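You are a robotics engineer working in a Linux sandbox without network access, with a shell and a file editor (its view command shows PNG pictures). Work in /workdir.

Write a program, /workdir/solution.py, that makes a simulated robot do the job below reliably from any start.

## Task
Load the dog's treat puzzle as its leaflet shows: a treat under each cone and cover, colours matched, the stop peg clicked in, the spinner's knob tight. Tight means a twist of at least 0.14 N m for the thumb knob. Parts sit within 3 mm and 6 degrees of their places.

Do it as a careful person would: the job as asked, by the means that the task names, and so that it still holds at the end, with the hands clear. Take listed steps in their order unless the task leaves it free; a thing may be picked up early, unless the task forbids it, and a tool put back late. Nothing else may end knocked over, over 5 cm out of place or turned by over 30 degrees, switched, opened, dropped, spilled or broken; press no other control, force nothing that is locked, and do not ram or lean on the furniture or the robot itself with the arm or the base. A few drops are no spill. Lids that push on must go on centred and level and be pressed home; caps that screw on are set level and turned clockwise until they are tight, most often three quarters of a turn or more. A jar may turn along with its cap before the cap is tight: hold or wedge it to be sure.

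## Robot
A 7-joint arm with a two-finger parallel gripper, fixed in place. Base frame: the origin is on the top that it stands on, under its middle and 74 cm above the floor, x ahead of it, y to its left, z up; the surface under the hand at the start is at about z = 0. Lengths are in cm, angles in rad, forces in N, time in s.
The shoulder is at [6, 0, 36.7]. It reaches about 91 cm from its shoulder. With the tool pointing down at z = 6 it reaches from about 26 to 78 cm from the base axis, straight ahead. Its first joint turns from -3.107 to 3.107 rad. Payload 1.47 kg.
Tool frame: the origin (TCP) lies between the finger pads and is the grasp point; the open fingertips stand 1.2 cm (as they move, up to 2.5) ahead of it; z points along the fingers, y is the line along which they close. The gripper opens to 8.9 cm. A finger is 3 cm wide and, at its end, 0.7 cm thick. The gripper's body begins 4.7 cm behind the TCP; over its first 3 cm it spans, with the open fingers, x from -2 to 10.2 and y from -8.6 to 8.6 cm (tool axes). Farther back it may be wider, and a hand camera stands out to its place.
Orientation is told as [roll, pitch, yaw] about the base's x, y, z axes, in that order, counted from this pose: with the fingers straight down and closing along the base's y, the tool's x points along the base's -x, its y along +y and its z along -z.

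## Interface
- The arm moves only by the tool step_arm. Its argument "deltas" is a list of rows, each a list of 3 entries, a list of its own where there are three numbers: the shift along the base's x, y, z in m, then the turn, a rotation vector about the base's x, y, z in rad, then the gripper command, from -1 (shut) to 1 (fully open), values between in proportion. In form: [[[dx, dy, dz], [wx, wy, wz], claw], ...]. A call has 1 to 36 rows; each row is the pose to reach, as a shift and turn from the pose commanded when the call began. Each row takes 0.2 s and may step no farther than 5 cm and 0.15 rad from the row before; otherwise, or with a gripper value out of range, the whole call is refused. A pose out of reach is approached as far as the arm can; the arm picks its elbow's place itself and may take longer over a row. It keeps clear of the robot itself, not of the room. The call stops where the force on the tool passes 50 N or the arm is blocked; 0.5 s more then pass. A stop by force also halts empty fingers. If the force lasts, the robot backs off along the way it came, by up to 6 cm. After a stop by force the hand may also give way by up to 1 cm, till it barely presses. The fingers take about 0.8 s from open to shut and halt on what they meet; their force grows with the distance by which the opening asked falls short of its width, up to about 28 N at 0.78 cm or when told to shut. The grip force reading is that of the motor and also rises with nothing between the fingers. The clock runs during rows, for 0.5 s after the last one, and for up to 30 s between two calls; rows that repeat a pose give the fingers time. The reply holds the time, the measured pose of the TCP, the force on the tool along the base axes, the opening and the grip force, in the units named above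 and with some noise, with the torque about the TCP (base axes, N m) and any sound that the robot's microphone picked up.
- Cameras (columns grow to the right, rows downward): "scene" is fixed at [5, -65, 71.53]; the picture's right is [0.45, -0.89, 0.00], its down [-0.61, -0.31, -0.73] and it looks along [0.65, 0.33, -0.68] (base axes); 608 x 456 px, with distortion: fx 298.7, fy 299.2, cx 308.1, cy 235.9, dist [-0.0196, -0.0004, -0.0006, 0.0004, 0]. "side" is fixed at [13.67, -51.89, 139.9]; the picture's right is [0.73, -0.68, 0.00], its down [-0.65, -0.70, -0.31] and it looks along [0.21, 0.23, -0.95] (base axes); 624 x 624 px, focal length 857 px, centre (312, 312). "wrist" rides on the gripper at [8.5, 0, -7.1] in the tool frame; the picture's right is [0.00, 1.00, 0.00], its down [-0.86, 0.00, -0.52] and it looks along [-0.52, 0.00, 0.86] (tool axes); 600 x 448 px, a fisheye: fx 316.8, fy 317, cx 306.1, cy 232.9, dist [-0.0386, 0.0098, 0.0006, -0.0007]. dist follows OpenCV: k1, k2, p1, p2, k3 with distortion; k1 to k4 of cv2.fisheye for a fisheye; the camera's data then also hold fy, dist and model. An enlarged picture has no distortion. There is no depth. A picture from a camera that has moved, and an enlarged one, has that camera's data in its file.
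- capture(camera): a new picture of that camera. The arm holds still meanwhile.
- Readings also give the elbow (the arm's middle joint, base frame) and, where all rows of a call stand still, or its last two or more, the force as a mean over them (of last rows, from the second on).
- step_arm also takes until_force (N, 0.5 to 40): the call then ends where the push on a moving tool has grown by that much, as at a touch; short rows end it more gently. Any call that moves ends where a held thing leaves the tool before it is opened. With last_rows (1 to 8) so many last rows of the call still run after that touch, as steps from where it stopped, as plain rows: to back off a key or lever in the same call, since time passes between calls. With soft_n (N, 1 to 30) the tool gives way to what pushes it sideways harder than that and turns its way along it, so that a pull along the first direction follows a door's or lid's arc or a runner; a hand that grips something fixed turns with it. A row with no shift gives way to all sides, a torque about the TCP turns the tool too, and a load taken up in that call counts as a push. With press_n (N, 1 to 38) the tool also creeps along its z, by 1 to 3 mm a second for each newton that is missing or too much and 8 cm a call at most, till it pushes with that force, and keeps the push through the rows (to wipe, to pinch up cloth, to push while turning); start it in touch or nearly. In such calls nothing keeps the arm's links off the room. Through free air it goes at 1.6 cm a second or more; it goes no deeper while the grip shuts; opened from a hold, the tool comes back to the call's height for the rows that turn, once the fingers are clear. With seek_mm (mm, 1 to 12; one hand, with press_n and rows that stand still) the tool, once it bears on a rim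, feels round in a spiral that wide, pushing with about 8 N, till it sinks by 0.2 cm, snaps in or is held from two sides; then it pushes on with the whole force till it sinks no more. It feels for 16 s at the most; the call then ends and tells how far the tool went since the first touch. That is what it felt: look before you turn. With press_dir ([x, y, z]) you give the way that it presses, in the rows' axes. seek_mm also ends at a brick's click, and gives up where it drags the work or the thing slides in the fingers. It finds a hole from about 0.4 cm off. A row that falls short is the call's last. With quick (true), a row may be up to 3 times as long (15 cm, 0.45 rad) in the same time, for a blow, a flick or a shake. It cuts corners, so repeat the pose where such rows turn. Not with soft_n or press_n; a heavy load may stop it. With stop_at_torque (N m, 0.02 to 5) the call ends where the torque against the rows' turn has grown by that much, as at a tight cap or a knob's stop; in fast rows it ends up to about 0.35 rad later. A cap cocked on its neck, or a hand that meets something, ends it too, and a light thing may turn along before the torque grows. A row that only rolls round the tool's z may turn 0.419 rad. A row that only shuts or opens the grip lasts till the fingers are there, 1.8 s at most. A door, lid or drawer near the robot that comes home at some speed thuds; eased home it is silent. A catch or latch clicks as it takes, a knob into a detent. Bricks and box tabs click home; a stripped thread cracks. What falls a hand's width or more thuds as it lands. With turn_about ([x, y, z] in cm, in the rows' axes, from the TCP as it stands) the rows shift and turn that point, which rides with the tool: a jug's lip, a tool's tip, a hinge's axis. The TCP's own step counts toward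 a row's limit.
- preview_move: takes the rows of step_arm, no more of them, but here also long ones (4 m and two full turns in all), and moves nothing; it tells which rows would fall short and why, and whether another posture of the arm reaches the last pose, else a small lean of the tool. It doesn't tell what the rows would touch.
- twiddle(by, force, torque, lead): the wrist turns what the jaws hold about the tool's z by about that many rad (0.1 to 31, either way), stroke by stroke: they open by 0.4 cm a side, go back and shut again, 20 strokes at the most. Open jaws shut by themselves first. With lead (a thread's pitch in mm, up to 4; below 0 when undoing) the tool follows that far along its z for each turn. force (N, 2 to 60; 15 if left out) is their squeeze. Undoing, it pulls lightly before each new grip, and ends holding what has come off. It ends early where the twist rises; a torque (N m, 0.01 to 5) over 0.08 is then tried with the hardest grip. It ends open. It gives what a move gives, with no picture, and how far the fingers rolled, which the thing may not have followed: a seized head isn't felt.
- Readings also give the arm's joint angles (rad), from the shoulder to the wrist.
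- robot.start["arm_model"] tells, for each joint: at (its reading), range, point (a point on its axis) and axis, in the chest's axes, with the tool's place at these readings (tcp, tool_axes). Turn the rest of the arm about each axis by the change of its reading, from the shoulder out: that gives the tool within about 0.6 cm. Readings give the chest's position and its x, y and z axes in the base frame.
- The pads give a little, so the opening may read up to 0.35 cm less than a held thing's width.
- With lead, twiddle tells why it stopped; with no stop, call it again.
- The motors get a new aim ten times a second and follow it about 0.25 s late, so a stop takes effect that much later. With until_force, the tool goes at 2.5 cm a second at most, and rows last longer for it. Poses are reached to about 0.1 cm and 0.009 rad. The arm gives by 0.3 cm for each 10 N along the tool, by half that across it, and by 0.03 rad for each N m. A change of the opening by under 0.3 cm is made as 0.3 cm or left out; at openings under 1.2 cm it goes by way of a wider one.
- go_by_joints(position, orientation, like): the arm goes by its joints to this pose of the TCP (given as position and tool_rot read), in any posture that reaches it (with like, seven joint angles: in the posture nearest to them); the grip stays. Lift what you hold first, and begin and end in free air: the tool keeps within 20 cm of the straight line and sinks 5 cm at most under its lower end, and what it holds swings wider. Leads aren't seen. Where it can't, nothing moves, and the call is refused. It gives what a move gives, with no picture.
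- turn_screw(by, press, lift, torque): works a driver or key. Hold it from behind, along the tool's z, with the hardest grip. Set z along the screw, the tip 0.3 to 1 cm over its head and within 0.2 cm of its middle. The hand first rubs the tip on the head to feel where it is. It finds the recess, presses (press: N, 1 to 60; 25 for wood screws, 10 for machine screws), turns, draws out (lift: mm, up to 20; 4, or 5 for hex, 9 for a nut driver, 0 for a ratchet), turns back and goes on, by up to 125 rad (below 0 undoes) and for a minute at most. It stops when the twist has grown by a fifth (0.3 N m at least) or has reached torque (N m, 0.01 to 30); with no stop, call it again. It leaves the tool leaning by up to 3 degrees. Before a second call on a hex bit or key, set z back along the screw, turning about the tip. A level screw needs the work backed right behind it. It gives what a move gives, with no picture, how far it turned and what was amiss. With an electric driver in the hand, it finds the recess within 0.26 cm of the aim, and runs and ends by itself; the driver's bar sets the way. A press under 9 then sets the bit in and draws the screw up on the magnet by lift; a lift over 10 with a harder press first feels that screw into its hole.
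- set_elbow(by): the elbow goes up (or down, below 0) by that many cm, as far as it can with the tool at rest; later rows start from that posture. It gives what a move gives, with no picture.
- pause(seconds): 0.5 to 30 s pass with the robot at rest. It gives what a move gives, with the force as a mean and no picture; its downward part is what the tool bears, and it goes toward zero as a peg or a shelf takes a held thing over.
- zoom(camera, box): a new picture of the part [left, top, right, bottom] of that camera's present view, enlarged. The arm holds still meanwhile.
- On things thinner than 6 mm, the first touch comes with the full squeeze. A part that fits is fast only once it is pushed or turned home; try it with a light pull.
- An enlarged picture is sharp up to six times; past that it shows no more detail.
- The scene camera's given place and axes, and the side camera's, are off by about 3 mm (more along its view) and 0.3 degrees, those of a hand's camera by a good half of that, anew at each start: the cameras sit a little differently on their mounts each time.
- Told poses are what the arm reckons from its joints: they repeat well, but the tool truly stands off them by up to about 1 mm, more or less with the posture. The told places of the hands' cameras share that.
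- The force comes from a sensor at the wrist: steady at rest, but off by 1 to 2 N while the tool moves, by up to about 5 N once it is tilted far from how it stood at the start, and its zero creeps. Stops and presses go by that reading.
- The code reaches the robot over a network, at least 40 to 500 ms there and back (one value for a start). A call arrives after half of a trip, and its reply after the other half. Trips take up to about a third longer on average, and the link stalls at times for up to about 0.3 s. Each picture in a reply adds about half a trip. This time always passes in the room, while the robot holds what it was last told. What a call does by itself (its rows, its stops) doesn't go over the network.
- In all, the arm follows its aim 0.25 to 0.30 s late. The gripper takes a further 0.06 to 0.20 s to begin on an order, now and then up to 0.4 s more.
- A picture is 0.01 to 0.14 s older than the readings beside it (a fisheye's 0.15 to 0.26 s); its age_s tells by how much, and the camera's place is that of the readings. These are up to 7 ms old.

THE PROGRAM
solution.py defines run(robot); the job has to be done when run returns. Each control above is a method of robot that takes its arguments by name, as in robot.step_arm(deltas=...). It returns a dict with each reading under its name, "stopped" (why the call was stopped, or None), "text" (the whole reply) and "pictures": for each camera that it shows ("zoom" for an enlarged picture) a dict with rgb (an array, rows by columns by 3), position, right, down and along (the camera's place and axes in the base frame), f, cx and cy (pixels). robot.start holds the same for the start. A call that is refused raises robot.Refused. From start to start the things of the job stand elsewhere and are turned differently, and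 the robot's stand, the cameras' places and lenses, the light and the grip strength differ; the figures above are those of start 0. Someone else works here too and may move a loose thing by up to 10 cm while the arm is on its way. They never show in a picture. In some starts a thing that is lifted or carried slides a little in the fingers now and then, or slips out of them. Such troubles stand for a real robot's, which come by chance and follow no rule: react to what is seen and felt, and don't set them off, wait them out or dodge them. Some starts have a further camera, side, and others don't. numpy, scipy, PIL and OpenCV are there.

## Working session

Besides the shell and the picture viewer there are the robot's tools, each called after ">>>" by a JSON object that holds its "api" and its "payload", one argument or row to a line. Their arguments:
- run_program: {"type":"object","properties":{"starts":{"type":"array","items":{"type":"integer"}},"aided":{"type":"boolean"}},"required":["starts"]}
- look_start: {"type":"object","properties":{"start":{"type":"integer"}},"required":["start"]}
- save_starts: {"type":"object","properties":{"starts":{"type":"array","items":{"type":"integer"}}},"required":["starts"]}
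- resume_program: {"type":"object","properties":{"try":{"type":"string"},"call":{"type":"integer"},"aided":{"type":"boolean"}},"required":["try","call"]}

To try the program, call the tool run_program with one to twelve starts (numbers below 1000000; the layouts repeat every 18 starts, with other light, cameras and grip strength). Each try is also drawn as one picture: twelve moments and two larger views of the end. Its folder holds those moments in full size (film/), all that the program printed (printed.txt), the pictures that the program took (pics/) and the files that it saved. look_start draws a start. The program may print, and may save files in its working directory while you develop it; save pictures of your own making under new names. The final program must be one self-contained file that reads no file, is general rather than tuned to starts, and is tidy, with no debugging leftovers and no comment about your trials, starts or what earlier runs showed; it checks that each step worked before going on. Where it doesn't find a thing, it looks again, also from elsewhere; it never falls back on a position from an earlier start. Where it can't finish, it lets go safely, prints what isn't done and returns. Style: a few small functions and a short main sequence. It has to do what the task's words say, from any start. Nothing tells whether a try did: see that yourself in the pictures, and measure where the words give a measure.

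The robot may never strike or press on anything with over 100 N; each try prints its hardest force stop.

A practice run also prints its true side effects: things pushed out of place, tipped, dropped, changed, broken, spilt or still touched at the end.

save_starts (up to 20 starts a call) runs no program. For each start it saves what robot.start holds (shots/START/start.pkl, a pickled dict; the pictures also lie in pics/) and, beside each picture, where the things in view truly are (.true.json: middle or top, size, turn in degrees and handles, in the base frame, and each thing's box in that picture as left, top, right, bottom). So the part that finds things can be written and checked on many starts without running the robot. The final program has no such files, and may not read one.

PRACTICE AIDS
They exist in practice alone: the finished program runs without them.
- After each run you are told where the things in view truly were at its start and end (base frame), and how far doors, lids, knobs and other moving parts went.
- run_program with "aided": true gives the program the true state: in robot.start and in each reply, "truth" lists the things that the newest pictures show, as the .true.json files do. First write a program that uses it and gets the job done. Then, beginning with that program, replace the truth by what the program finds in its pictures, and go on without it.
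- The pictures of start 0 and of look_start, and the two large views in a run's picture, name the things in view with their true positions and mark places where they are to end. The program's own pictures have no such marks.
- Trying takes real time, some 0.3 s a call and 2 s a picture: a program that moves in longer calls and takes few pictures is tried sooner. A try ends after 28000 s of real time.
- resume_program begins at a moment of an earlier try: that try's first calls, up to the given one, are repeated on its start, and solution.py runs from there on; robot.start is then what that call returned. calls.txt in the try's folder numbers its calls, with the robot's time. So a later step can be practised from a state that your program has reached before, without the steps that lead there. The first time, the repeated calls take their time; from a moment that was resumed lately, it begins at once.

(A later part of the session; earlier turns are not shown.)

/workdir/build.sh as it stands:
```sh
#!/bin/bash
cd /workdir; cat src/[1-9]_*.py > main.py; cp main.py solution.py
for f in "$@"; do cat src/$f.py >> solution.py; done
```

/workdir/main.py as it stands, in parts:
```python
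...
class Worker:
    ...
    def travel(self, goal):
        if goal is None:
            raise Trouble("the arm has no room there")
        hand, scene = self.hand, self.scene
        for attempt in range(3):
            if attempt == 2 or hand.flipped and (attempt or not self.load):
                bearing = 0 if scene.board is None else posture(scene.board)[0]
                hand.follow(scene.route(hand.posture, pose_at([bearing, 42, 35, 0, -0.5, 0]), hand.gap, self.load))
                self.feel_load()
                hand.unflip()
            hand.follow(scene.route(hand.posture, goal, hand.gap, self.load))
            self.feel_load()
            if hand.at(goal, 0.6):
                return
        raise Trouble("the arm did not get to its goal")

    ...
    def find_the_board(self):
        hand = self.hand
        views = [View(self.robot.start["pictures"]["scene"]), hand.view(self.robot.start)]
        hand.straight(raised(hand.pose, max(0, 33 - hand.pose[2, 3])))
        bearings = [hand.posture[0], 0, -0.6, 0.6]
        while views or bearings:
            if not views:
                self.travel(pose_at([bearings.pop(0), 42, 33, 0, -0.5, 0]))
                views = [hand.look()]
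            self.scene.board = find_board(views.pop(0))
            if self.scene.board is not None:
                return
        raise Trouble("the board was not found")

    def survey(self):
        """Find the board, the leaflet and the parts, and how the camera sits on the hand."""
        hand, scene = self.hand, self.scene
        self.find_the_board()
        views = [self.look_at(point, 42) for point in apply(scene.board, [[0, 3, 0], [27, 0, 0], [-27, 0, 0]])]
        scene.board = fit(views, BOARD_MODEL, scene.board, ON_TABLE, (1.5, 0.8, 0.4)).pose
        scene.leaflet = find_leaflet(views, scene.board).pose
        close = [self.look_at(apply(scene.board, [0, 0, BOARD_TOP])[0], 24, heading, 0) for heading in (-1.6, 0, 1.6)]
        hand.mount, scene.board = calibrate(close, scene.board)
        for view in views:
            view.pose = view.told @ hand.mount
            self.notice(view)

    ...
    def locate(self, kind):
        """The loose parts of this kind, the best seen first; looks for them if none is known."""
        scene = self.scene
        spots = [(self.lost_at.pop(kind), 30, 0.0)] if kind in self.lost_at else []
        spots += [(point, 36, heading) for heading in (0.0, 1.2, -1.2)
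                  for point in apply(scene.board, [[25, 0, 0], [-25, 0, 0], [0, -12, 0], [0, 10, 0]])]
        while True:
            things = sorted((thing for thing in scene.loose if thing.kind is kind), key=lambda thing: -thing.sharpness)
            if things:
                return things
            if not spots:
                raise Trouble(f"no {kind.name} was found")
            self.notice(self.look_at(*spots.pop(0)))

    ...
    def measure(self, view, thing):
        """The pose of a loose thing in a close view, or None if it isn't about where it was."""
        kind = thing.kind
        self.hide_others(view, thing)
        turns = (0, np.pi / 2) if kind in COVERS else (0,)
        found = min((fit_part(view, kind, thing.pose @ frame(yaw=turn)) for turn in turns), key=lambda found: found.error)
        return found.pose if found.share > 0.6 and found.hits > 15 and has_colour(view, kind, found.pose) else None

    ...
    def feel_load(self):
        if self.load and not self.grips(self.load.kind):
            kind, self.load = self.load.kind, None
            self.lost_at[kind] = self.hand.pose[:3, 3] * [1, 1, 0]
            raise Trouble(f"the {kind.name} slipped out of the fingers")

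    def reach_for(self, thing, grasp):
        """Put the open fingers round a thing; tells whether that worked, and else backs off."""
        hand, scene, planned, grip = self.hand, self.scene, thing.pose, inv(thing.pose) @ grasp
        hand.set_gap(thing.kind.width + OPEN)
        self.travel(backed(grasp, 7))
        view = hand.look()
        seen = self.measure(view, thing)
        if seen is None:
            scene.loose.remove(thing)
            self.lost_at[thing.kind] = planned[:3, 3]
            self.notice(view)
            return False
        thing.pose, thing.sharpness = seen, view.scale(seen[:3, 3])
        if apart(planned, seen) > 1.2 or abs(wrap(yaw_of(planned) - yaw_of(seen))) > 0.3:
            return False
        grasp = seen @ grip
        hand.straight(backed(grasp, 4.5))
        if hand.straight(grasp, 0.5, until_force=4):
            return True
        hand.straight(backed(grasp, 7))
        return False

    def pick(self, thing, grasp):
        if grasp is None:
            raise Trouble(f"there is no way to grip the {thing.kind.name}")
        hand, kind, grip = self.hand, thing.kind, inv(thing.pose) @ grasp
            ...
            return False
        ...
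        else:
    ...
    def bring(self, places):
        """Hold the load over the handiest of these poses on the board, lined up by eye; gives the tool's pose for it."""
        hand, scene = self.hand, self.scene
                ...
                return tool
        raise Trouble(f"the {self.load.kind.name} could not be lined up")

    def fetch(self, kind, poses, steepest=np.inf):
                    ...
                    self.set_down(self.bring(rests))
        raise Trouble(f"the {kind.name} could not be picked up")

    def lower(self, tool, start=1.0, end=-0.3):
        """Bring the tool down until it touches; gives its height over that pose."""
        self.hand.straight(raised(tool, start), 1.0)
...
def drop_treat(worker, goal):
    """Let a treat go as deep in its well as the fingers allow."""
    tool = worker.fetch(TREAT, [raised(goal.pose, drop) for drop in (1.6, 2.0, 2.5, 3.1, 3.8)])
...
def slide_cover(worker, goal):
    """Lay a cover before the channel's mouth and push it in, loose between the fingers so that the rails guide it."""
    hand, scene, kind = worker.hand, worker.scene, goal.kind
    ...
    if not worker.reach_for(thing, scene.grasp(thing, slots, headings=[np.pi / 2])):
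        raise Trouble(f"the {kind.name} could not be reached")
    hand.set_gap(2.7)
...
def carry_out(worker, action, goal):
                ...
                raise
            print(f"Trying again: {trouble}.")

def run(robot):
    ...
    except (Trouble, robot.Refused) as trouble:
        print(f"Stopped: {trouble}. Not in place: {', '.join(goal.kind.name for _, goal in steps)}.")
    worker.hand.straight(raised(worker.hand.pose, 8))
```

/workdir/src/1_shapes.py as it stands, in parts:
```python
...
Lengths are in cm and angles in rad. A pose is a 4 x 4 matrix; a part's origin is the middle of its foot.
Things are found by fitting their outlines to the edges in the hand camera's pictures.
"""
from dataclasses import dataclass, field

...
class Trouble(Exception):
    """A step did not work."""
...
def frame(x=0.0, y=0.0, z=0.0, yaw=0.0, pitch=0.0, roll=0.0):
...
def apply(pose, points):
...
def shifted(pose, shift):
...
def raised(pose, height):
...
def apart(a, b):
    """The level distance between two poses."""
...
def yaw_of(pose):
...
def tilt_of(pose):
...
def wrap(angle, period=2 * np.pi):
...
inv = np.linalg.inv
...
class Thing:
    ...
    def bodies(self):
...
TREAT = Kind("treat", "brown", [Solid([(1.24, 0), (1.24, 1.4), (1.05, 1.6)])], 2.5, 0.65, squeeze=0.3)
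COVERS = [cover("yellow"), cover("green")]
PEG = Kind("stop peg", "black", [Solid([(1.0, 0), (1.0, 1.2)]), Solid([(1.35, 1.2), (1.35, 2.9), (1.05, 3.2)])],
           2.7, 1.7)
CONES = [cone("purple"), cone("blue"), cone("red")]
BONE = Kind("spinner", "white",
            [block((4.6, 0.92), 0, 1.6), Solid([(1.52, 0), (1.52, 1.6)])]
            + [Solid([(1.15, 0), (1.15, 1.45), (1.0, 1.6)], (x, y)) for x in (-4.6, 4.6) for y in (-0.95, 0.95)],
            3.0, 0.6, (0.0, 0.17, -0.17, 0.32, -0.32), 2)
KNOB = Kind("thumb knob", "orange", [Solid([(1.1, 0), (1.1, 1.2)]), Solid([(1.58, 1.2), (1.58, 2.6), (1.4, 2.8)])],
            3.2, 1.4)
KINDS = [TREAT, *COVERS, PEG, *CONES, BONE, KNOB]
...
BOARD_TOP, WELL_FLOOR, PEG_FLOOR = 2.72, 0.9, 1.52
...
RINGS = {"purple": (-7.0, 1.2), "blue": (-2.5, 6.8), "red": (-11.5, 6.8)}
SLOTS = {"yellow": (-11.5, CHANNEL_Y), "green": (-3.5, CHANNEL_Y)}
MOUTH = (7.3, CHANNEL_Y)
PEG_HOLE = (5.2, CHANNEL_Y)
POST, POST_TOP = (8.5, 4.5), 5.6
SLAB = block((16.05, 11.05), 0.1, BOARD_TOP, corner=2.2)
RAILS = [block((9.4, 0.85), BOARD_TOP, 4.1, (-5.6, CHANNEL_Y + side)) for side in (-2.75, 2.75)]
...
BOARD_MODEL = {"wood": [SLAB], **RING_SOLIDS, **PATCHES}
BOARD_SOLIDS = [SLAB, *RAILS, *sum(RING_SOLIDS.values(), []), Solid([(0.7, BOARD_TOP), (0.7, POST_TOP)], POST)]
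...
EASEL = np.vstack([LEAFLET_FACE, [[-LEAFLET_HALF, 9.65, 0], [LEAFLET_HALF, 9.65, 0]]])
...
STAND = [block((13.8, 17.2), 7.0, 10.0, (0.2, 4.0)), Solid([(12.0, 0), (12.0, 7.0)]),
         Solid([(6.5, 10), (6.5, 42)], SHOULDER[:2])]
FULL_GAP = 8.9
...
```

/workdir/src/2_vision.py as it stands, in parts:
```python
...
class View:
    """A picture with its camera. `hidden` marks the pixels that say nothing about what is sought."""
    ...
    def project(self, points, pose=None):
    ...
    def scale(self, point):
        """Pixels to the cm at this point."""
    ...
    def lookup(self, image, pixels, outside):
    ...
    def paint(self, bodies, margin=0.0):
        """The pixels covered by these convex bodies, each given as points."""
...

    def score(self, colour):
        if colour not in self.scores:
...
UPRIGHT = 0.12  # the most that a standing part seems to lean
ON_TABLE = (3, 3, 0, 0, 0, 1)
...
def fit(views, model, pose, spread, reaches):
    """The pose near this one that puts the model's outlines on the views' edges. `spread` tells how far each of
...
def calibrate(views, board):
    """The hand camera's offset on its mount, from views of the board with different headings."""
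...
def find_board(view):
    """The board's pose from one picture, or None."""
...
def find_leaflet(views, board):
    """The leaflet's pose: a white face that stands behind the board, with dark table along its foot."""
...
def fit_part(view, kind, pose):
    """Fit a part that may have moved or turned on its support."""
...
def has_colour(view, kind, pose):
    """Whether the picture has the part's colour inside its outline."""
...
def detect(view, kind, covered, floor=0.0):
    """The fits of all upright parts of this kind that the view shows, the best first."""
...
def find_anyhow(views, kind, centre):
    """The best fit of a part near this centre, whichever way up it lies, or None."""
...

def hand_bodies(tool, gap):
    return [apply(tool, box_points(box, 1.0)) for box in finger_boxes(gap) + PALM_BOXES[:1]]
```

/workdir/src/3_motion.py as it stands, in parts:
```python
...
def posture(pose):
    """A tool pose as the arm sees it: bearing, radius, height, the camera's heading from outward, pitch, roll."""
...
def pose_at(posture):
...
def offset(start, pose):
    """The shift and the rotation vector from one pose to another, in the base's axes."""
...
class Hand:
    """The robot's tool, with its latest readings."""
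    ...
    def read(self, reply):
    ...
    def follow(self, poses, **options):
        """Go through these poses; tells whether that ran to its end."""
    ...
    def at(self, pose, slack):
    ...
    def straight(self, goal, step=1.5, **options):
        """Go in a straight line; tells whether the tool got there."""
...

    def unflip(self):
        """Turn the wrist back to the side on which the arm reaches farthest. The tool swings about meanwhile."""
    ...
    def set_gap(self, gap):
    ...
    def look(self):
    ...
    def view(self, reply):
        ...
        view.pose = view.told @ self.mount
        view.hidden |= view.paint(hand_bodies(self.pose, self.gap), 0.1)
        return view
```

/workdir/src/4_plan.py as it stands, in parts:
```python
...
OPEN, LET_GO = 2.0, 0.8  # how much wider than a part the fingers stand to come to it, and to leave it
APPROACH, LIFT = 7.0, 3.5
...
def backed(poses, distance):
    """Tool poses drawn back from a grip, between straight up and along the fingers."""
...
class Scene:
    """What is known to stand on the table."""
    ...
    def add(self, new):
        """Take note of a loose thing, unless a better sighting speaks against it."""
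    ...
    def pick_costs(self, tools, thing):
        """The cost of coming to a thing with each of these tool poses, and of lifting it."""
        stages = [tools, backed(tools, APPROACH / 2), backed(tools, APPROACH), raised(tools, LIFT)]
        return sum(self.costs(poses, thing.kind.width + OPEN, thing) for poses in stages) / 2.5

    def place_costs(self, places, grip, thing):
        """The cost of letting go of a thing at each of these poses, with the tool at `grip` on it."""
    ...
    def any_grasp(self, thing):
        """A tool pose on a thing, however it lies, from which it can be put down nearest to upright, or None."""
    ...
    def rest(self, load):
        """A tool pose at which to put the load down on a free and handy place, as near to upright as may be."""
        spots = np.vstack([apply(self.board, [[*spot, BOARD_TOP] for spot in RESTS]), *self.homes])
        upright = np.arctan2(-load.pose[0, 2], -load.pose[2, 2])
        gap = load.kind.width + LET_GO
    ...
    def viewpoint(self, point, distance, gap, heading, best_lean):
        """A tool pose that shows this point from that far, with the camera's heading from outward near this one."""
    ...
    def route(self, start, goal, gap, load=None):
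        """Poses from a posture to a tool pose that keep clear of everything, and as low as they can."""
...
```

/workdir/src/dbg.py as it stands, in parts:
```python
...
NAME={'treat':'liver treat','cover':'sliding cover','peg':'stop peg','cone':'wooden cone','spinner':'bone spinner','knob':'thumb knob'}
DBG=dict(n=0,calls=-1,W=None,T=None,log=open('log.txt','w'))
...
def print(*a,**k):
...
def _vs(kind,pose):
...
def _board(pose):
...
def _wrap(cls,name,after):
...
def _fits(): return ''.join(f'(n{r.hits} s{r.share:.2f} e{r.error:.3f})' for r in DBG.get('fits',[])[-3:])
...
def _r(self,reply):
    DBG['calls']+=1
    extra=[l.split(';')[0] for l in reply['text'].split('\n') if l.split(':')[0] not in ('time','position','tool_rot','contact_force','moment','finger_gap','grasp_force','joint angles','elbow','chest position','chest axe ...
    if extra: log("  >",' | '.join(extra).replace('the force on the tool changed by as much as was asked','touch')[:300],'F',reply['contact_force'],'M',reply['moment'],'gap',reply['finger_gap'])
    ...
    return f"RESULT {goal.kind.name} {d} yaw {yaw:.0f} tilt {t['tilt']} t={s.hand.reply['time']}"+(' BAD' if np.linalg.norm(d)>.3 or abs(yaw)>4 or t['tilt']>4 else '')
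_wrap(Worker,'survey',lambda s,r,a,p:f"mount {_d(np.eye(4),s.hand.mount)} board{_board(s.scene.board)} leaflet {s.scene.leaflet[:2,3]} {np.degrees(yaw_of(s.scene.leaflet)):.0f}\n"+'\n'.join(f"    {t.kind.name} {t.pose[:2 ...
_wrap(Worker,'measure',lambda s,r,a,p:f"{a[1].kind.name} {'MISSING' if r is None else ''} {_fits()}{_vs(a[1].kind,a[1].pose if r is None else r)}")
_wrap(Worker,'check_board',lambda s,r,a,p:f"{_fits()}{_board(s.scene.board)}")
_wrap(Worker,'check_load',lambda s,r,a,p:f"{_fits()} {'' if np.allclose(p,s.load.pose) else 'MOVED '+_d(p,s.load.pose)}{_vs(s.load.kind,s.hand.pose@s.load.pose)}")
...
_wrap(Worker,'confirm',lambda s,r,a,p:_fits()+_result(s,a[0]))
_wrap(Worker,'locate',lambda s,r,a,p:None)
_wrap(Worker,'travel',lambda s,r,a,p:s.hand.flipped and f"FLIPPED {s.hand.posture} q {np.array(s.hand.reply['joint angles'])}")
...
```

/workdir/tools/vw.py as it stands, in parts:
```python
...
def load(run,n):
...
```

```bash
cd /workdir && python3 - <<'E'
p='/workdir/src/4_plan.py'; s=open(p).read()
s=s.replace("np.arctan2(-load.pose[0, 2], -load.pose[2, 2])","np.arctan2(load.pose[0, 2], -load.pose[2, 2])")
s=s.replace('''        """The cost of coming to a thing with each of these tool poses, and of lifting it."""
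        stages = [tools, backed(tools, APPROACH / 2), backed(tools, APPROACH), raised(tools, LIFT)]
        return sum(self.costs(poses, thing.kind.width + OPEN, thing) for poses in stages) / 2.5
''','''        """The cost of coming to a thing with each of these tool poses."""
        return sum(self.costs(backed(tools, back), thing.kind.width + OPEN, thing) for back in (0, LIFT, APPROACH)) / 2
''')
open(p,'w').write(s)
E
cat > src/5_job.py <<'E'


# ---------------------------------------------------------------- looking about

class Scout:
    """The hand, what it holds and what its camera has told of the table."""

    def __init__(self, robot):
        self.robot, self.hand, self.scene = robot, Hand(robot), Scene()
        self.load = None  # the held thing, with its pose in the tool frame
        self.lost = {}  # where a kind of part went missing

    def grips(self, kind):
        return kind.width - kind.squeeze + 0.08 < self.hand.gap < kind.width + 0.5 and self.hand.reply["grasp_force"] > 1.5

    def feel_load(self):
        if self.load and not self.grips(self.load.kind):
            kind, self.load = self.load.kind, None
            self.lost[kind] = self.hand.pose[:3, 3]
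            raise Trouble(f"the {kind.name} slipped out of the fingers")

    def travel(self, goal):
        if goal is None:
            raise Trouble("the arm has no room there")
        hand, scene = self.hand, self.scene
        for attempt in range(3):
            if attempt == 2 or hand.flipped and (attempt or not self.load):
                bearing = 0 if scene.board is None else posture(scene.board)[0]
                hand.follow(scene.route(hand.posture, pose_at([bearing, 42, 35, 0, -0.5, 0]), hand.gap, self.load))
                self.feel_load()
                hand.unflip()
            hand.follow(scene.route(hand.posture, goal, hand.gap, self.load))
            self.feel_load()
            if hand.at(goal, 0.6):
                return
        raise Trouble("the arm did not get to its goal")

    def look_at(self, point, distance, heading=0.0, lean=0.45):
        self.travel(self.scene.viewpoint(point, distance, self.hand.gap, heading, lean))
        return self.hand.look()

    def find_the_board(self, views, bearings):
        """Find the board in these pictures, or else from high up at these bearings."""
        while views or bearings:
            if not views:
                self.travel(pose_at([bearings.pop(0), 42, 33, 0, -0.5, 0]))
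                views = [self.hand.look()]
            board = find_board(views.pop(0))
            if board is not None:
                self.scene.board = board
                return
        raise Trouble("the board was not found")

    def survey(self):
        """Find the board, the leaflet and the parts, and how the camera sits on the hand."""
        hand, scene, start = self.hand, self.scene, self.robot.start
        views = [View(start["pictures"]["scene"]), hand.view(start)]
        hand.straight(raised(hand.pose, max(0, 33 - hand.pose[2, 3])))
        self.find_the_board(views, [hand.posture[0], 0, -0.6, 0.6])
        views = [self.look_at(point, 42) for point in apply(scene.board, [[0, 3, 0], [27, 0, 0], [-27, 0, 0]])]
        scene.board = fit(views, BOARD_MODEL, scene.board, ON_TABLE, (1.5, 0.8, 0.4)).pose
        scene.leaflet = find_leaflet(views, scene.board).pose
        close = [self.look_at(apply(scene.board, [0, 0, BOARD_TOP])[0], 24, heading, 0) for heading in (-1.6, 0, 1.6)]
        hand.mount, scene.board = calibrate(close, scene.board)
        for view in views:
            view.pose = view.told @ hand.mount
            self.notice(view)
        scene.homes = [thing.pose[:3, 3] for thing in scene.loose]

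    def notice(self, view):
        """Bring the list of things that stand on the table up to date with a picture."""
        scene = self.scene
        fixed = [apply(scene.board, solid.points) for solid in BOARD_SOLIDS] + [STAND[0].points, apply(scene.leaflet, EASEL)]
        fixed += [body for thing in scene.things() if thing.pose[2, 3] > 0.5 for body in thing.bodies()]
        covered = view.hidden | view.paint(fixed, 0.2)

        def plain(kind, pose):
            pixels = view.project(apply(pose, kind.points))
            return np.mean(view.lookup(covered, pixels, True)) < 0.2 and view.scale(pose[:3, 3]) > 5.5

        scene.loose = [thing for thing in scene.loose
                       if not plain(thing.kind, thing.pose) or has_colour(view, thing.kind, thing.pose)]
        for kind in KINDS:
            for found in detect(view, kind, covered):
                x, y, _ = apply(inv(scene.board), found.pose[:3, 3])[0]
                if abs(x) < 58 and abs(y) < 40 and plain(kind, found.pose):
                    scene.add(Thing(kind, found.pose, (0.15 - found.error) * min(view.scale(found.pose[:3, 3]), 8)))

    def inspect(self, kind, point):
        """Look for a part near this point from three sides; gives it, however it lies, or None."""
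        point = np.append(point[:2], 2.0)
        self.hand.straight(raised(self.hand.pose, 1))
        self.hand.set_gap(FULL_GAP)
        views = [self.look_at(point, 26, heading, 0.15) for heading in (-1.2, 1.2, 0)]
        self.notice(views[-1])
        self.scene.loose = [thing for thing in self.scene.loose if thing.kind is not kind or apart(thing.pose, frame(*point)) > 15
                            or kind is TREAT and thing.quality > 1]
        for view in views:
            view.hidden |= view.paint([body for thing in self.scene.things() for body in thing.bodies()], 0.2)
        found = find_anyhow(views, kind, point)
        return found and Thing(kind, settled(kind, found.pose), 2.0)

    def locate(self, kind):
        """The loose parts of this kind, the best seen first; looks for one that went missing, or if none is known."""
        scene = self.scene
        points = [self.lost.pop(kind)] if kind in self.lost else []
        around = list(apply(scene.board, [[26, 0, 0], [-26, 0, 0], [0, 0, 0], [0, -20, 0], [40, -5, 0], [-40, -5, 0]]))
        while True:
            if points and (thing := self.inspect(kind, points.pop())):
                scene.add(thing)
            things = sorted((thing for thing in scene.loose if thing.kind is kind), key=lambda thing: -thing.quality)
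            if things:
                return things
            if not around:
                raise Trouble(f"no {kind.name} was found")
            points = [around.pop(0)]

    def unhindered(self, view, thing):
        """The view without the pixels where something may stand before this thing."""
        eye = view.pose[:3, 3]
        nearer = [body for other in self.scene.things() if other is not thing for body in other.bodies()
                  if np.linalg.norm(other.middle() - eye) < np.linalg.norm(thing.middle() - eye)]
        nearer += [apply(self.scene.board, solid.points) for solid in RAILS + [SLAB] * bool(thing.middle()[2] < 1.5)]
        return view.without(nearer)

    def measure(self, view, thing):
        """The pose of a loose thing in a close view, or None if it isn't about where it was."""
        view, kind = self.unhindered(view, thing), thing.kind
        turns = (0, np.pi / 2) if kind in COVERS else (0,)
        found = min((fit_part(view, kind, thing.pose @ frame(yaw=turn)) for turn in turns), key=lambda found: found.error)
        return found.pose if found.error < 0.135 and found.hits > 15 and has_colour(view, kind, found.pose) else None

    def check_board(self, view, also=()):
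        """Place the board anew by a close view; tells whether it is about where it was."""
        view = view.without([body for thing in [*self.scene.things(), *also] for body in thing.bodies()])
        found = fit([view], BOARD_MODEL, self.scene.board, (0.3, 0.3, 0.03, 0, 0, 0.015), (0.8, 0.4, 0.2, 0.12))
        if found.share < 0.5 or found.hits < 30:
            return False
        self.scene.board = frame(*found.pose[:2, 3], 0, yaw_of(found.pose))
        return True

    def check_load(self, view):
        """Take note if the load has slid in the fingers."""
        model = {self.load.kind.colour: self.load.bodies()}
        found = fit([view], model, self.hand.pose, (0.003, 0.01, 0.01, 0.002, 0.005, 0.01), (0.6, 0.3, 0.15, 0.1))
        if found.share > 0.6 and not self.hand.at(found.pose, 0.4):
            self.load.pose = inv(self.hand.pose) @ found.pose @ self.load.pose


# ---------------------------------------------------------------- handling

class Worker(Scout):
    def reach_for(self, thing, grasp):
        """Put the open fingers round a thing; tells whether that worked, and else backs off."""
        if grasp is None:
            raise Trouble(f"there is no way to grip the {thing.kind.name}")
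        hand, planned, grip = self.hand, thing.pose, inv(thing.pose) @ grasp
        hand.set_gap(thing.kind.width + OPEN)
        self.travel(backed(grasp, APPROACH))
        seen = self.measure(hand.look(), thing)
        if seen is None:
            self.miss(thing)
            return False
        thing.pose, thing.quality = seen, 2.0
        if apart(planned, seen) > 1.2 or np.linalg.norm(offset(planned, seen)[1]) > 0.3:
            return False
        grasp = seen @ grip
        hand.straight(backed(grasp, 4.5))
        if hand.straight(grasp, 0.5, until_force=4):
            return True
        hand.straight(backed(grasp, APPROACH))
        return False

    def miss(self, thing):
        self.scene.loose = [other for other in self.scene.loose if other is not thing]
        self.lost[thing.kind] = thing.middle()

    def pick(self, thing, grasp):
        hand, kind, planned = self.hand, thing.kind, thing.pose
        if not self.reach_for(thing, grasp):
            return False
        hand.set_gap(kind.width - kind.squeeze)
        if self.grips(kind):
            self.load = Thing(kind, inv(grasp) @ planned)  # the fingers centre it between them
            self.load.pose[[0, 2], 3] = (inv(hand.pose) @ thing.pose)[[0, 2], 3]
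            self.scene.loose.remove(thing)
        else:
            hand.set_gap(kind.width + OPEN)
            self.miss(thing)
        hand.straight(raised(hand.pose, LIFT) if thing.pose[2, 3] > 1.4 else backed(hand.pose, LIFT))
        self.feel_load()
        return self.load is not None

    def bring(self, places, hover):
        """Hold the load over the handiest of these poses on the board, lined up by eye; gives the tool's pose for it."""
        hand, scene = self.hand, self.scene
        for _ in range(4):
            costs = scene.place_costs(scene.board @ places, inv(self.load.pose), self.load)
            if costs.min() == np.inf:
                return None
            place = places[costs.argmin()]
            self.travel(raised(scene.board @ place @ inv(self.load.pose), hover))
            view = hand.look()
            self.check_load(view)
            if not self.check_board(view, [Thing(self.load.kind, hand.pose @ self.load.pose)]):
                self.find_the_board([], [posture(scene.board)[0] + turn for turn in (0, 0.4, -0.4)])
            tool = scene.board @ place @ inv(self.load.pose)
            if hand.at(raised(tool, hover), 0.6):
                return tool
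        raise Trouble(f"the {self.load.kind.name} could not be lined up")

    def fetch(self, kind, poses, hover=2.5, steepest=np.inf):
        """Take a part and hold it over one of these poses. One that has fallen over, or that can't be gripped as it
        must be, is first stood on a handier place."""
        scene = self.scene
        places = (np.array(poses)[:, None] @ kind.turns).reshape(-1, 4, 4)
        for _ in range(8):
            if self.load:
                self.put_aside()
            things = self.locate(kind)
            grasps = ((thing, scene.grasp(thing, scene.board @ places, steepest)) for thing in things if tilt_of(thing.pose) < UPRIGHT)
            thing, grasp = next(((thing, grasp) for thing, grasp in grasps if grasp is not None), (things[0], None))
            if grasp is None:
                self.pick(thing, scene.any_grasp(thing))
            elif self.pick(thing, grasp) and (tool := self.bring(places, hover)) is not None:
                return tool
        raise Trouble(f"the {kind.name} could not be picked up")

    def lower(self, tool, start=1.0, end=-0.3):
        """Bring the tool down until it touches; gives its height over that pose."""
        self.hand.straight(raised(tool, start), 1.0)
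        self.feel_load()
        self.hand.straight(raised(tool, end), 0.15, until_force=3)
        self.feel_load()
        return self.hand.pose[2, 3] - tool[2, 3]

    def feel_in(self):
        """Let the load, which bears on a rim, feel round for its hole."""
        self.hand.follow([self.hand.pose] * 8, press_n=8, press_dir=[0, 0, -1], seek_mm=3)
        self.feel_load()

    def let_go(self):
        """Open the fingers and lift them clear; gives the thing as it was left."""
        hand, kind = self.hand, self.load.kind
        thing = Thing(kind, hand.pose @ self.load.pose, 2.0)
        hand.set_gap(kind.width + LET_GO)
        self.load = None
        hand.straight(raised(hand.pose, 5))
        return thing

    def set_down(self, tool):
        """Put the load on a flat place."""
        self.lower(tool, 1.2, -0.5)
        thing = self.let_go()
        if tilt_of(thing.pose) < UPRIGHT:
            thing.pose = settled(thing.kind, thing.pose)
            self.scene.loose.append(thing)
        else:
            self.miss(thing)
        return thing

    def put_aside(self):
        tool = self.scene.rest(self.load)
        self.travel(raised(tool, 2.5))
        self.set_down(tool)

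    def confirm(self, goal):
        self.hand.look()
        self.scene.fitted.append(goal)


# ---------------------------------------------------------------- the steps

def drop_treat(worker, goal):
    """Let a treat go as deep in its well as the fingers allow."""
    tool = worker.fetch(TREAT, [raised(goal.pose, drop) for drop in (1.6, 2.0, 2.5, 3.1, 3.8)], 3.0)
    worker.lower(tool, end=0)
    worker.let_go()


def slide_cover(worker, goal):
    """Lay a cover before the channel's mouth and push it in, loose between the fingers so that the rails guide it."""
    hand, scene, kind = worker.hand, worker.scene, goal.kind
    thing = worker.set_down(worker.fetch(kind, [frame(*MOUTH, BOARD_TOP)]))
    slots = scene.board @ goal.pose @ kind.turns
    if not worker.reach_for(thing, scene.grasp(thing, slots, headings=[np.pi / 2])):
        raise Trouble(f"the {kind.name} could not be reached")
    hand.set_gap(2.7)
    slot = min(slots, key=lambda slot: abs(wrap(yaw_of(slot) - yaw_of(thing.pose))))
    end = shifted(slot @ inv(thing.pose) @ hand.pose, -scene.board[:3, 0] * (hand.gap - 2.15) / 2)
    hand.straight(end, 0.5, until_force=3)
    hand.set_gap(3.5)
    hand.straight(raised(hand.pose, 5))
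    scene.loose.remove(thing)


def click_peg(worker, goal):
    """Feel the peg into its hole and press it harder and harder until it snaps in."""
    hand = worker.hand
    tool = worker.fetch(PEG, [goal.pose], 3.5)
    unloaded = np.array(hand.reply["contact_force"])
    if worker.lower(tool, 2) > 0.7:
        worker.feel_in()
    for force in range(6, 49, 3):
        hand.push(force, unloaded)
        if "snap" in str(hand.reply.get("heard")) or hand.pose[2, 3] < tool[2, 3] - 0.3:
            break
    while hand.reply["contact_force"][2] - unloaded[2] > 4:
        hand.push(max(hand.reply["contact_force"][2] - unloaded[2] - 8, 1), unloaded)
    worker.let_go()


def set_cone(worker, goal):
    if worker.lower(worker.fetch(goal.kind, [goal.pose], 2.8), 1.5) > 0.6:
        worker.feel_in()
    worker.let_go()


def set_spinner(worker, goal):
    if worker.lower(worker.fetch(BONE, [goal.pose], 4.5), 3.5) > 0.6:
        worker.feel_in()
    worker.let_go()


def screw_knob(worker, goal):
    hand = worker.hand
    worker.lower(worker.fetch(KNOB, [goal.pose], 3.2, steepest=0), 2)
    for _ in range(5):
        if hand.read(worker.robot.twiddle(by=31, lead=1.25, torque=0.18))["stopped"]:
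            break
    worker.let_go()


STEPS = [(drop_treat, Thing(TREAT, frame(*well, WELL_FLOOR))) for well in [*SLOTS.values(), *RINGS.values()]]
STEPS += [(slide_cover, Thing(kind, frame(*SLOTS[kind.colour], BOARD_TOP))) for kind in COVERS]
STEPS += [(click_peg, Thing(PEG, frame(*PEG_HOLE, PEG_FLOOR)))]
STEPS += [(set_cone, Thing(kind, frame(*RINGS[kind.colour], BOARD_TOP))) for kind in CONES]
STEPS += [(set_spinner, Thing(BONE, frame(*POST, BOARD_TOP))), (screw_knob, Thing(KNOB, frame(*POST, BOARD_TOP + BONE.height)))]


def carry_out(worker, action, goal):
    for attempts_left in reversed(range(4)):
        try:
            action(worker, goal)
            return worker.confirm(goal)
        except Trouble as trouble:
            if not attempts_left:
                raise
            print(f"Trying again: {trouble}.")


def run(robot):
    worker, steps = Worker(robot), list(STEPS)
    try:
        worker.survey()
        while steps:
            carry_out(worker, *steps[0])
            steps.pop(0)
    except (Trouble, robot.Refused) as trouble:
        print(f"Stopped: {trouble}. Not in place: {', '.join(goal.kind.name for _, goal in steps)}.")
    worker.hand.straight(raised(worker.hand.pose, 8))
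E
python3 - <<'E'
p='/workdir/src/2_vision.py'; s=open(p).read()
s=s.replace('''    def score(self, colour):''','''    def without(self, bodies, margin=0.12):
        """A copy in which these bodies are hidden too."""
        view = copy(self)
        view.hidden = self.hidden | self.paint(bodies, margin)
        return view

    def score(self, colour):''')
s=s.replace('''def hand_bodies(''','''def settled(kind, pose):
    """A part's pose, made level if it stands on the table, on the board or in a well."""
    if kind in (TREAT, BONE) and tilt_of(pose) > np.pi / 2:  # these are the same either way up
        pose = pose @ frame(z=kind.height, roll=np.pi)
    middle = Thing(kind, pose).middle()
    for floor in (0, BOARD_TOP) + (WELL_FLOOR,) * (kind is TREAT):
        if tilt_of(pose) < 0.25 and abs(middle[2] - kind.height / 2 - floor) < 0.45:
            return frame(*middle[:2], floor, yaw_of(pose))
    return pose


def hand_bodies(''')
open(p,'w').write(s)
p='/workdir/src/1_shapes.py'; s=open(p).read()
s=s.replace("from dataclasses","from copy import copy\nfrom dataclasses")
open(p,'w').write(s)
p='/workdir/src/3_motion.py'; s=open(p).read()
s=s.replace('''    def unflip(self):''','''    def push(self, force, unloaded):
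        """Take a step towards pushing straight down with this force, and with none sideways."""
        shift = (self.reply["contact_force"] - unloaded - [0, 0, force]) * [0.03, 0.03, 0.05]
        self.follow([shifted(self.pose, np.clip(shift, -0.4, 0.4) * k / 3) for k in (1, 2, 3, 3, 3)])

    def unflip(self):''')
s=s.replace('''        view.hidden |= view.paint(hand_bodies(self.pose, self.gap), 0.1)
        return view''','''        return view.without(hand_bodies(self.pose, self.gap))''')
open(p,'w').write(s)
p='/workdir/src/dbg.py'; s=open(p).read()
s=s.replace("t.sharpness","t.quality")
s=s.replace("_wrap(Worker,'locate',lambda s,r,a,p:None)","""_wrap(Worker,'inspect',lambda s,r,a,p:f"{a[0].name} at {a[1][:2]} {_fits()} "+(f"FOUND {r.middle()} tilt {np.degrees(tilt_of(r.pose)):.0f}{_vs(r.kind,r.pose)}" if r else f"NONE; truth {[(t['centre'],t['tilt']) for t in DBG['T'] or [] if t['name']==NAME[a[0].name.split()[-1]]]}"))
_wrap(Worker,'feel_in',lambda s,r,a,p:'FEEL')
_wrap(Worker,'put_aside',lambda s,r,a,p:f'ASIDE {s.hand.posture}')
_wrap(Hand,'push',lambda s,r,a,p:f"{a[0]:.0f} z {s.pose[2,3]:.2f} F {s.reply['contact_force']}")""")
s=s.replace("""lambda s,r,a,p:f"{_fits()}{_board(s.scene.board)}")""","""lambda s,r,a,p:f"{r} {_fits()}{_board(s.scene.board)}")""")
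open(p,'w').write(s)
E
./build.sh dbg; (OMP_NUM_THREADS=1 python3 tools/t_plan.py 0 1 2 3 6 8 > /tmp/a.txt 2>&1 &  OMP_NUM_THREADS=1 python3 tools/t_plan.py 10 11 12 14 15 16 17 > /tmp/b.txt 2>&1; wait); cat /tmp/a.txt /tmp/b.txt | tr ' ' '\n' | grep -E "^[0-9]+$|S|--|Err" | tr '\n' ' '
```

```text
0 ora:S22/0.1>t0z0.0>-0/-0.1 1 ora:S22/0.1>t0z0.0>-0/-0.0 2 whi:S30/-0.2>t0z0.3>0/-0.3 ora:S15/0.1>t0z0.0>-0/-0.0 3 ora:S22/-0.1>t0z0.0>-0/0.0 6 ora:S30/0.1>t0z0.0>-0/-0.0 8 ora:S7/-0.1>t0z0.0>-0/-0.0 10 ora:S-8/0.0>t0z0.0>-0/-0.0 11 ora:S-15/-0.1>t0z0.0>-0/-0.0 12 ora:S30/0.1>t0z0.0>-0/-0.0 14 15 ora:S38/-0.0>t0z0.0>0/-0.0 16 ora:S-8/0.0>t0z0.0>-0/-0.0 17 ora:S30/-0.0>t0z0.0>-0/-0.3 
```

```bash
cd /workdir && python3 - <<'E'
p='/workdir/src/4_plan.py'; s=open(p).read()
s=s.replace('''        return sum(self.costs(backed(tools, back), thing.kind.width + OPEN, thing) for back in (0, LIFT, APPROACH)) / 2
''','''        stages = [(APPROACH, OPEN), (LIFT, OPEN), (0, OPEN), (0, 0)]
        return sum(self.costs(backed(tools, back), thing.kind.width + slack, thing) for back, slack in stages) / 2.5
''')
open(p,'w').write(s)
E
./build.sh dbg; OMP_NUM_THREADS=1 python3 tools/t_plan.py 1 2 15
```

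```text
1 4s bro:-0/-0.0 bro:-22/0.0 bro:56/-1.7 bro:-15/-0.1 bro:-8/-0.1 yel:22/-0.2|-0/1.3 gre:-0/-0.1|-0/1.3 bla:8/0.0 pur:-0/-0.1 blu:-15/0.1 red:-0/0.1 whi:8/-0.1 ora:S22/0.1>t0z0.0>-0/-0.0
2 5s bro:-8/-0.2 bro:-8/-0.1 bro:-30/-0.8 bro:-0/-0.1 bro:-0/0.1 yel:30/-0.5|-0/1.4 gre:-0/-0.1|-0/1.4 bla:8/-0.1 pur:-0/-0.1 blu:-0/0.1 red:-0/-0.0 whi:S-- ora:S15/0.1>t0z0.0>-0/-0.0
15 4s bro:-8/0.1 bro:-15/-0.1 bro:-22/0.1 bro:-0/-0.7 bro:-0/-0.0 yel:30/-0.3|-0/1.2 gre:-0/-0.3|-0/1.2 bla:-0/0.0 pur:-0/0.1 blu:-15/-0.0 red:-0/-0.1 whi:37/-0.5 ora:S45/-0.0>t0z0.0>0/-0.0
```

>>> {"api": "run_program", "payload": {
  "starts": [5,6,7,8,9,10],
  "aided": true
}}

```text
start 5: the program ran to its end; ended at 196 s after 93 calls; force stops 0; side effects: none; picture: runs/025_start5/film.png
truly, at the start (base frame, cm): puzzle board middle [44.3, 14.8, 2.8], turned -144.0 degrees; liver treat middle [54.6, 35.7, 0.8], turned -149.0 degrees; liver treat middle [49.4, 41.9, 0.8], turned -110.0 degrees; liver treat middle [59.5, 46.0, 0.8], turned -51.0 degrees; liver treat middle [59.3, 32.2, 0.8], turned 7.0 degrees; liver treat middle [64.8, 34.4, 0.8], turned 7.0 degrees; wooden cone middle [76.9, 28.5, 2.6], turned -136.0 degrees; wooden cone middle [79.0, 36.7, 2.6], turned -165.0 degrees; wooden cone middle [68.9, 24.6, 2.6], turned -152.0 degrees; sliding cover middle [18.9, -10.1, 1.7], turned -145.0 degrees; sliding cover middle [19.8, 6.5, 1.7], turned -137.0 degrees; bone spinner middle [38.0, -20.2, 0.8], turned -103.0 degrees; stop peg middle [24.9, -0.1, 1.6], turned -109.0 degrees; thumb knob middle [34.6, -10.9, 1.4], turned -149.0 degrees; puzzle leaflet middle [72.7, -4.8, 13.3], turned -119.0 degrees
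truly, at the end (base frame, cm): puzzle board middle [44.3, 14.8, 2.8], turned -144.0 degrees; liver treat middle [43.7, 22.0, 1.7], turned 112.0 degrees; liver treat middle [57.7, 16.1, 1.7], turned -141.0 degrees; liver treat middle [50.7, 17.9, 1.7], turned -72.0 degrees; liver treat middle [50.3, 10.8, 1.7], turned -5.0 degrees; liver treat middle [50.0, 26.6, 1.7], turned -74.0 degrees; wooden cone middle [76.9, 28.5, 2.6], turned -136.0 degrees; wooden cone middle [79.0, 36.7, 2.6], turned -165.0 degrees; wooden cone middle [68.9, 24.6, 2.6], turned -152.0 degrees; sliding cover middle [18.9, -10.1, 1.7], turned -145.0 degrees; sliding cover middle [19.8, 6.5, 1.7], turned -137.0 degrees; bone spinner middle [38.0, -20.2, 0.8], turned -103.0 degrees; stop peg middle [24.9, -0.1, 1.6], turned -109.0 degrees; thumb knob middle [34.6, -10.9, 1.4], turned -149.0 degrees
Trying again: there is no free way for the arm.
Trying again: there is no free way for the arm.
Trying again: there is no free way for the arm.
Stopped: there is no free way for the arm. Not in place: yellow cover, green cover, stop peg, purple cone, blue cone, red cone, spinner, thumb knob.

start 6: the program ran to its end; ended at 175 s after 90 calls; force stops 0; side effects: none; picture: runs/025_start6/film.png
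truly, at the start (base frame, cm): puzzle board middle [56.9, -13.2, 2.8], turned -41.0 degrees; liver treat middle [27.3, -14.3, 0.8], turned -11.0 degrees; liver treat middle [37.9, 6.2, 0.8], turned 15.0 degrees; liver treat middle [24.7, 1.4, 0.8], turned 64.0 degrees; liver treat middle [34.7, -16.8, 0.8], turned 82.0 degrees; liver treat middle [30.6, -7.9, 0.8], turned 147.0 degrees; wooden cone middle [43.2, 12.4, 2.6], turned -52.0 degrees; wooden cone middle [32.5, 14.8, 2.6], turned -84.0 degrees; wooden cone middle [44.7, 4.2, 2.6], turned -53.0 degrees; sliding cover middle [64.9, -47.3, 1.7], turned -41.0 degrees; sliding cover middle [64.8, -35.8, 1.7], turned -36.0 degrees; bone spinner middle [78.2, -28.4, 0.8], turned -46.0 degrees; stop peg middle [69.7, -32.2, 1.6], turned -44.0 degrees; thumb knob middle [72.4, -44.8, 1.4], turned -72.0 degrees; puzzle leaflet middle [73.5, 7.8, 13.3], turned -44.0 degrees
truly, at the end (base frame, cm): puzzle board middle [56.9, -13.2, 2.8], turned -41.0 degrees; liver treat middle [27.3, -14.3, 0.8], turned -11.0 degrees; liver treat middle [44.0, -10.4, 1.7], turned 59.0 degrees; liver treat middle [50.2, -15.5, 1.7], turned 105.0 degrees; liver treat middle [59.6, -6.4, 1.7], turned 93.0 degrees; liver treat middle [52.4, -7.5, 1.7], turned 157.0 degrees; wooden cone middle [43.2, 12.4, 2.6], turned -52.0 degrees; wooden cone middle [32.5, 14.8, 2.6], turned -84.0 degrees; wooden cone middle [44.7, 4.2, 2.6], turned -53.0 degrees; sliding cover middle [64.9, -47.3, 1.7], turned -41.0 degrees; sliding cover middle [64.8, -35.8, 1.7], turned -36.0 degrees; bone spinner middle [78.2, -28.4, 0.8], turned -46.0 degrees; stop peg middle [69.7, -32.2, 1.6], turned -44.0 degrees; thumb knob middle [72.4, -44.8, 1.4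], turned -72.0 degrees; puzzle leaflet middle [73.5, 7.8, 13.3], turned -44.0 degrees
Trying again: there is no way to grip the treat.
Trying again: there is no way to grip the treat.
Trying again: there is no way to grip the treat.
Stopped: there is no way to grip the treat. Not in place: treat, yellow cover, green cover, stop peg, purple cone, blue cone, red cone, spinner, thumb knob.

start 7: the program ran to its end; ended at 552 s after 290 calls; force stops 0; side effects: none; picture: runs/025_start7/film.png
truly, at the start (base frame, cm): puzzle board middle [49.3, -19.5, 2.8], turned -53.0 degrees; liver treat middle [33.2, -6.5, 0.8], turned -56.0 degrees; liver treat middle [27.1, -11.4, 0.8], turned 9.0 degrees; liver treat middle [28.0, 11.4, 0.8], turned 30.0 degrees; liver treat middle [34.7, -0.6, 0.8], turned 88.0 degrees; liver treat middle [25.6, -1.3, 0.8], turned 142.0 degrees; wooden cone middle [39.4, 13.4, 2.6], turned -72.0 degrees; wooden cone middle [31.3, 18.6, 2.6], turned -27.0 degrees; wooden cone middle [41.1, 3.3, 2.6], turned -43.0 degrees; sliding cover middle [69.4, -44.3, 1.7], turned -51.0 degrees; sliding cover middle [59.4, -40.7, 1.7], turned -41.0 degrees; bone spinner middle [78.8, -29.1, 0.8], turned -20.0 degrees; stop peg middle [63.9, -34.5, 1.6], turned -37.0 degrees; thumb knob middle [74.3, -37.5, 1.4], turned -29.0 degrees
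truly, at the end (base frame, cm): puzzle board middle [49.2, -19.4, 2.8], turned -53.0 degrees; liver treat middle [53.3, -13.2, 1.7], turned -58.0 degrees; liver treat middle [47.8, -6.1, 1.7], turned 37.0 degrees; liver treat middle [46.0, -13.0, 1.7], turned -22.0 degrees; liver treat middle [37.4, -14.0, 1.7], turned 118.0 degrees; liver treat middle [42.3, -20.5, 1.7], turned -171.0 degrees; wooden cone middle [47.8, -6.2, 5.3], turned -96.0 degrees; wooden cone middle [53.1, -13.3, 5.3], turned -71.0 degrees; wooden cone middle [46.0, -13.1, 5.3], turned -64.0 degrees; sliding cover middle [37.4, -14.0, 4.4], turned -53.0 degrees; sliding cover middle [42.2, -20.4, 4.4], turned -53.0 degrees; bone spinner middle [58.0, -23.5, 3.5], turned -53.0 degrees; stop peg middle [47.3, -27.3, 3.1], turned 28.0 degrees; thumb knob middle [105.7, -55.3, 1.7], turned 132.0 degrees; puzzle leaflet middle [74.1, 2.7, 13.3], turned -42.0 degrees
Trying again: there is no free way for the arm.
Trying again: there is no free way for the arm.
Trying again: there is no free way for the arm.

start 8: the program ran to its end; ended at 669 s after 251 calls; force stops 0; side effects: none; picture: runs/025_start8/film.png
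truly, at the start (base frame, cm): puzzle board middle [50.2, -17.6, 2.8], turned -46.0 degrees; liver treat middle [31.6, -19.7, 0.8], turned -13.0 degrees; liver treat middle [19.5, -11.2, 0.8], turned 4.0 degrees; liver treat middle [25.3, 3.9, 0.8], turned 4.0 degrees; liver treat middle [43.6, 4.4, 0.8], turned 67.0 degrees; liver treat middle [29.1, -7.6, 0.8], turned 96.0 degrees; wooden cone middle [35.6, 13.2, 2.6], turned -33.0 degrees; wooden cone middle [24.2, 13.2, 2.6], turned -47.0 degrees; wooden cone middle [48.7, 9.5, 2.6], turned -69.0 degrees; sliding cover middle [66.5, -48.7, 1.7], turned -14.0 degrees; sliding cover middle [64.8, -36.2, 1.7], turned -43.0 degrees; bone spinner middle [81.8, -21.7, 0.8], turned -53.0 degrees; stop peg middle [67.7, -28.7, 1.6], turned -43.0 degrees; thumb knob middle [74.7, -24.1, 1.4], turned -53.0 degrees; puzzle leaflet middle [68.6, 14.3, 13.3], turned -37.0 degrees
truly, at the end (base frame, cm): puzzle board middle [50.2, -17.6, 2.8], turned -46.0 degrees; liver treat middle [53.2, -11.0, 1.7], turned -58.0 degrees; liver treat middle [47.1, -4.7, 1.7], turned 33.0 degrees; liver treat middle [46.1, -11.9, 1.7], turned -4.0 degrees; liver treat middle [37.8, -13.7, 1.7], turned 95.0 degrees; liver treat middle [43.3, -19.3, 1.7], turned -170.0 degrees; wooden cone middle [47.1, -4.7, 5.3], turned -53.0 degrees; wooden cone middle [53.3, -11.1, 5.3], turned -95.0 degrees; wooden cone middle [46.2, -11.8, 5.3], turned -104.0 degrees; sliding cover middle [37.6, -13.6, 4.4], turned -46.0 degrees; sliding cover middle [43.3, -19.4, 4.4], turned -46.0 degrees; bone spinner middle [59.3, -20.6, 3.5], turned -44.0 degrees; stop peg middle [49.4, -25.7, 3.1], turned 25.0 degrees; thumb knob middle [59.4, -20.6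, 5.8], turned 129.0 degrees; puzzle leaflet middle [68.6, 14.3, 13.3], turned -37.0 degrees
Trying again: there is no free way for the arm.

start 9: the program ran to its end; ended at 600 s after 259 calls; force stops 0; side effects: none; picture: runs/025_start9/film.png
truly, at the start (base frame, cm): puzzle board middle [45.1, -13.6, 2.8], turned 142.0 degrees; liver treat middle [65.8, -8.5, 0.8], turned 149.0 degrees; liver treat middle [76.7, -18.8, 0.8], turned -164.0 degrees; liver treat middle [77.1, -33.2, 0.8], turned -127.0 degrees; liver treat middle [62.6, -25.6, 0.8], turned -97.0 degrees; liver treat middle [71.5, -25.4, 0.8], turned -37.0 degrees; wooden cone middle [59.6, -45.9, 2.6], turned 156.0 degrees; wooden cone middle [72.6, -43.8, 2.6], turned 124.0 degrees; wooden cone middle [62.1, -35.2, 2.6], turned 153.0 degrees; sliding cover middle [27.4, 17.3, 1.7], turned 128.0 degrees; sliding cover middle [46.8, 14.2, 1.7], turned 97.0 degrees; bone spinner middle [20.3, -0.1, 0.8], turned 150.0 degrees; stop peg middle [29.7, 7.7, 1.6], turned 155.0 degrees; thumb knob middle [34.8, 13.1, 1.4], turned 142.0 degrees; puzzle leaflet middle [30.1, -34.2, 13.3], turned 133.0 degrees
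truly, at the end (base frame, cm): puzzle board middle [45.0, -13.6, 2.8], turned 142.0 degrees; liver treat middle [50.0, -26.0, 1.7], turned 128.0 degrees; liver treat middle [42.9, -20.3, 1.7], turned 173.0 degrees; liver treat middle [51.6, -10.8, 1.7], turned -50.0 degrees; liver treat middle [49.9, -18.9, 1.7], turned -80.0 degrees; liver treat middle [57.9, -15.8, 1.7], turned 40.0 degrees; wooden cone middle [49.9, -26.0, 5.3], turned 154.0 degrees; wooden cone middle [42.8, -20.4, 5.3], turned 128.0 degrees; wooden cone middle [49.9, -18.9, 5.3], turned 159.0 degrees; sliding cover middle [58.0, -15.8, 4.4], turned 142.0 degrees; sliding cover middle [51.7, -10.8, 4.4], turned 142.0 degrees; bone spinner middle [35.5, -11.9, 3.5], turned 142.0 degrees; stop peg middle [44.8, -5.5, 3.1], turned -178.0 degrees; thumb knob middle [35.6, -11.9, 5.8], turned 83.0 degrees; puzzle leaflet middle [30.1, -34.2, 13.3], turned 133.0 degrees

start 10: the program ran to its end; ended at 252 s after 135 calls; force stops 0; side effects: none; picture: runs/025_start10/film.png
truly, at the start (base frame, cm): puzzle board middle [47.8, 6.2, 2.8], turned 177.0 degrees; liver treat middle [55.2, 26.7, 0.8], turned -166.0 degrees; liver treat middle [73.4, 15.6, 0.8], turned -123.0 degrees; liver treat middle [84.4, 18.7, 0.8], turned -117.0 degrees; liver treat middle [68.3, 20.1, 0.8], turned -83.0 degrees; liver treat middle [78.3, 5.7, 0.8], turned 6.0 degrees; wooden cone middle [75.1, -5.7, 2.6], turned 149.0 degrees; wooden cone middle [84.6, 7.3, 2.6], turned -159.0 degrees; wooden cone middle [69.9, 2.7, 2.6], turned 161.0 degrees; sliding cover middle [16.8, 23.8, 1.7], turned 142.0 degrees; sliding cover middle [32.6, 24.2, 1.7], turned 154.0 degrees; bone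 spinner middle [20.2, -2.8, 0.8], turned -160.0 degrees; stop peg middle [21.8, 10.8, 1.6], turned 173.0 degrees; thumb knob middle [27.0, 14.9, 1.4], turned 158.0 degrees; puzzle leaflet middle [33.5, -24.0, 13.3], turned 175.0 degrees
truly, at the end (base frame, cm): puzzle board middle [47.8, 6.2, 2.8], turned 177.0 degrees; liver treat middle [50.0, -1.0, 1.7], turned 167.0 degrees; liver treat middle [59.5, 11.9, 1.7], turned -57.0 degrees; liver treat middle [51.5, 12.3, 1.7], turned -36.0 degrees; liver treat middle [59.1, -1.1, 1.7], turned -105.0 degrees; liver treat middle [54.8, 4.7, 1.7], turned 15.0 degrees; wooden cone middle [75.1, -5.7, 2.6], turned 149.0 degrees; wooden cone middle [84.6, 7.3, 2.6], turned -159.0 degrees; wooden cone middle [69.9, 2.7, 2.6], turned 161.0 degrees; sliding cover middle [59.5, 11.8, 4.4], turned 177.0 degrees; sliding cover middle [51.4, 12.2, 4.4], turned 177.0 degrees; bone spinner middle [20.2, -2.8, 0.8], turned -160.0 degrees; stop peg middle [21.8, 10.8, 1.6], turned 173.0 degrees; thumb knob middle [27.0, 14.9, 1.4], turned 158.0 degrees; puzzle leaflet middle [33.5, -24.0, 13.3], turned 175.0 degrees
Trying again: there is no way to grip the stop peg.
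Trying again: there is no way to grip the stop peg.
Trying again: there is no way to grip the stop peg.
Stopped: there is no way to grip the stop peg. Not in place: stop peg, purple cone, blue cone, red cone, spinner, thumb knob.
```

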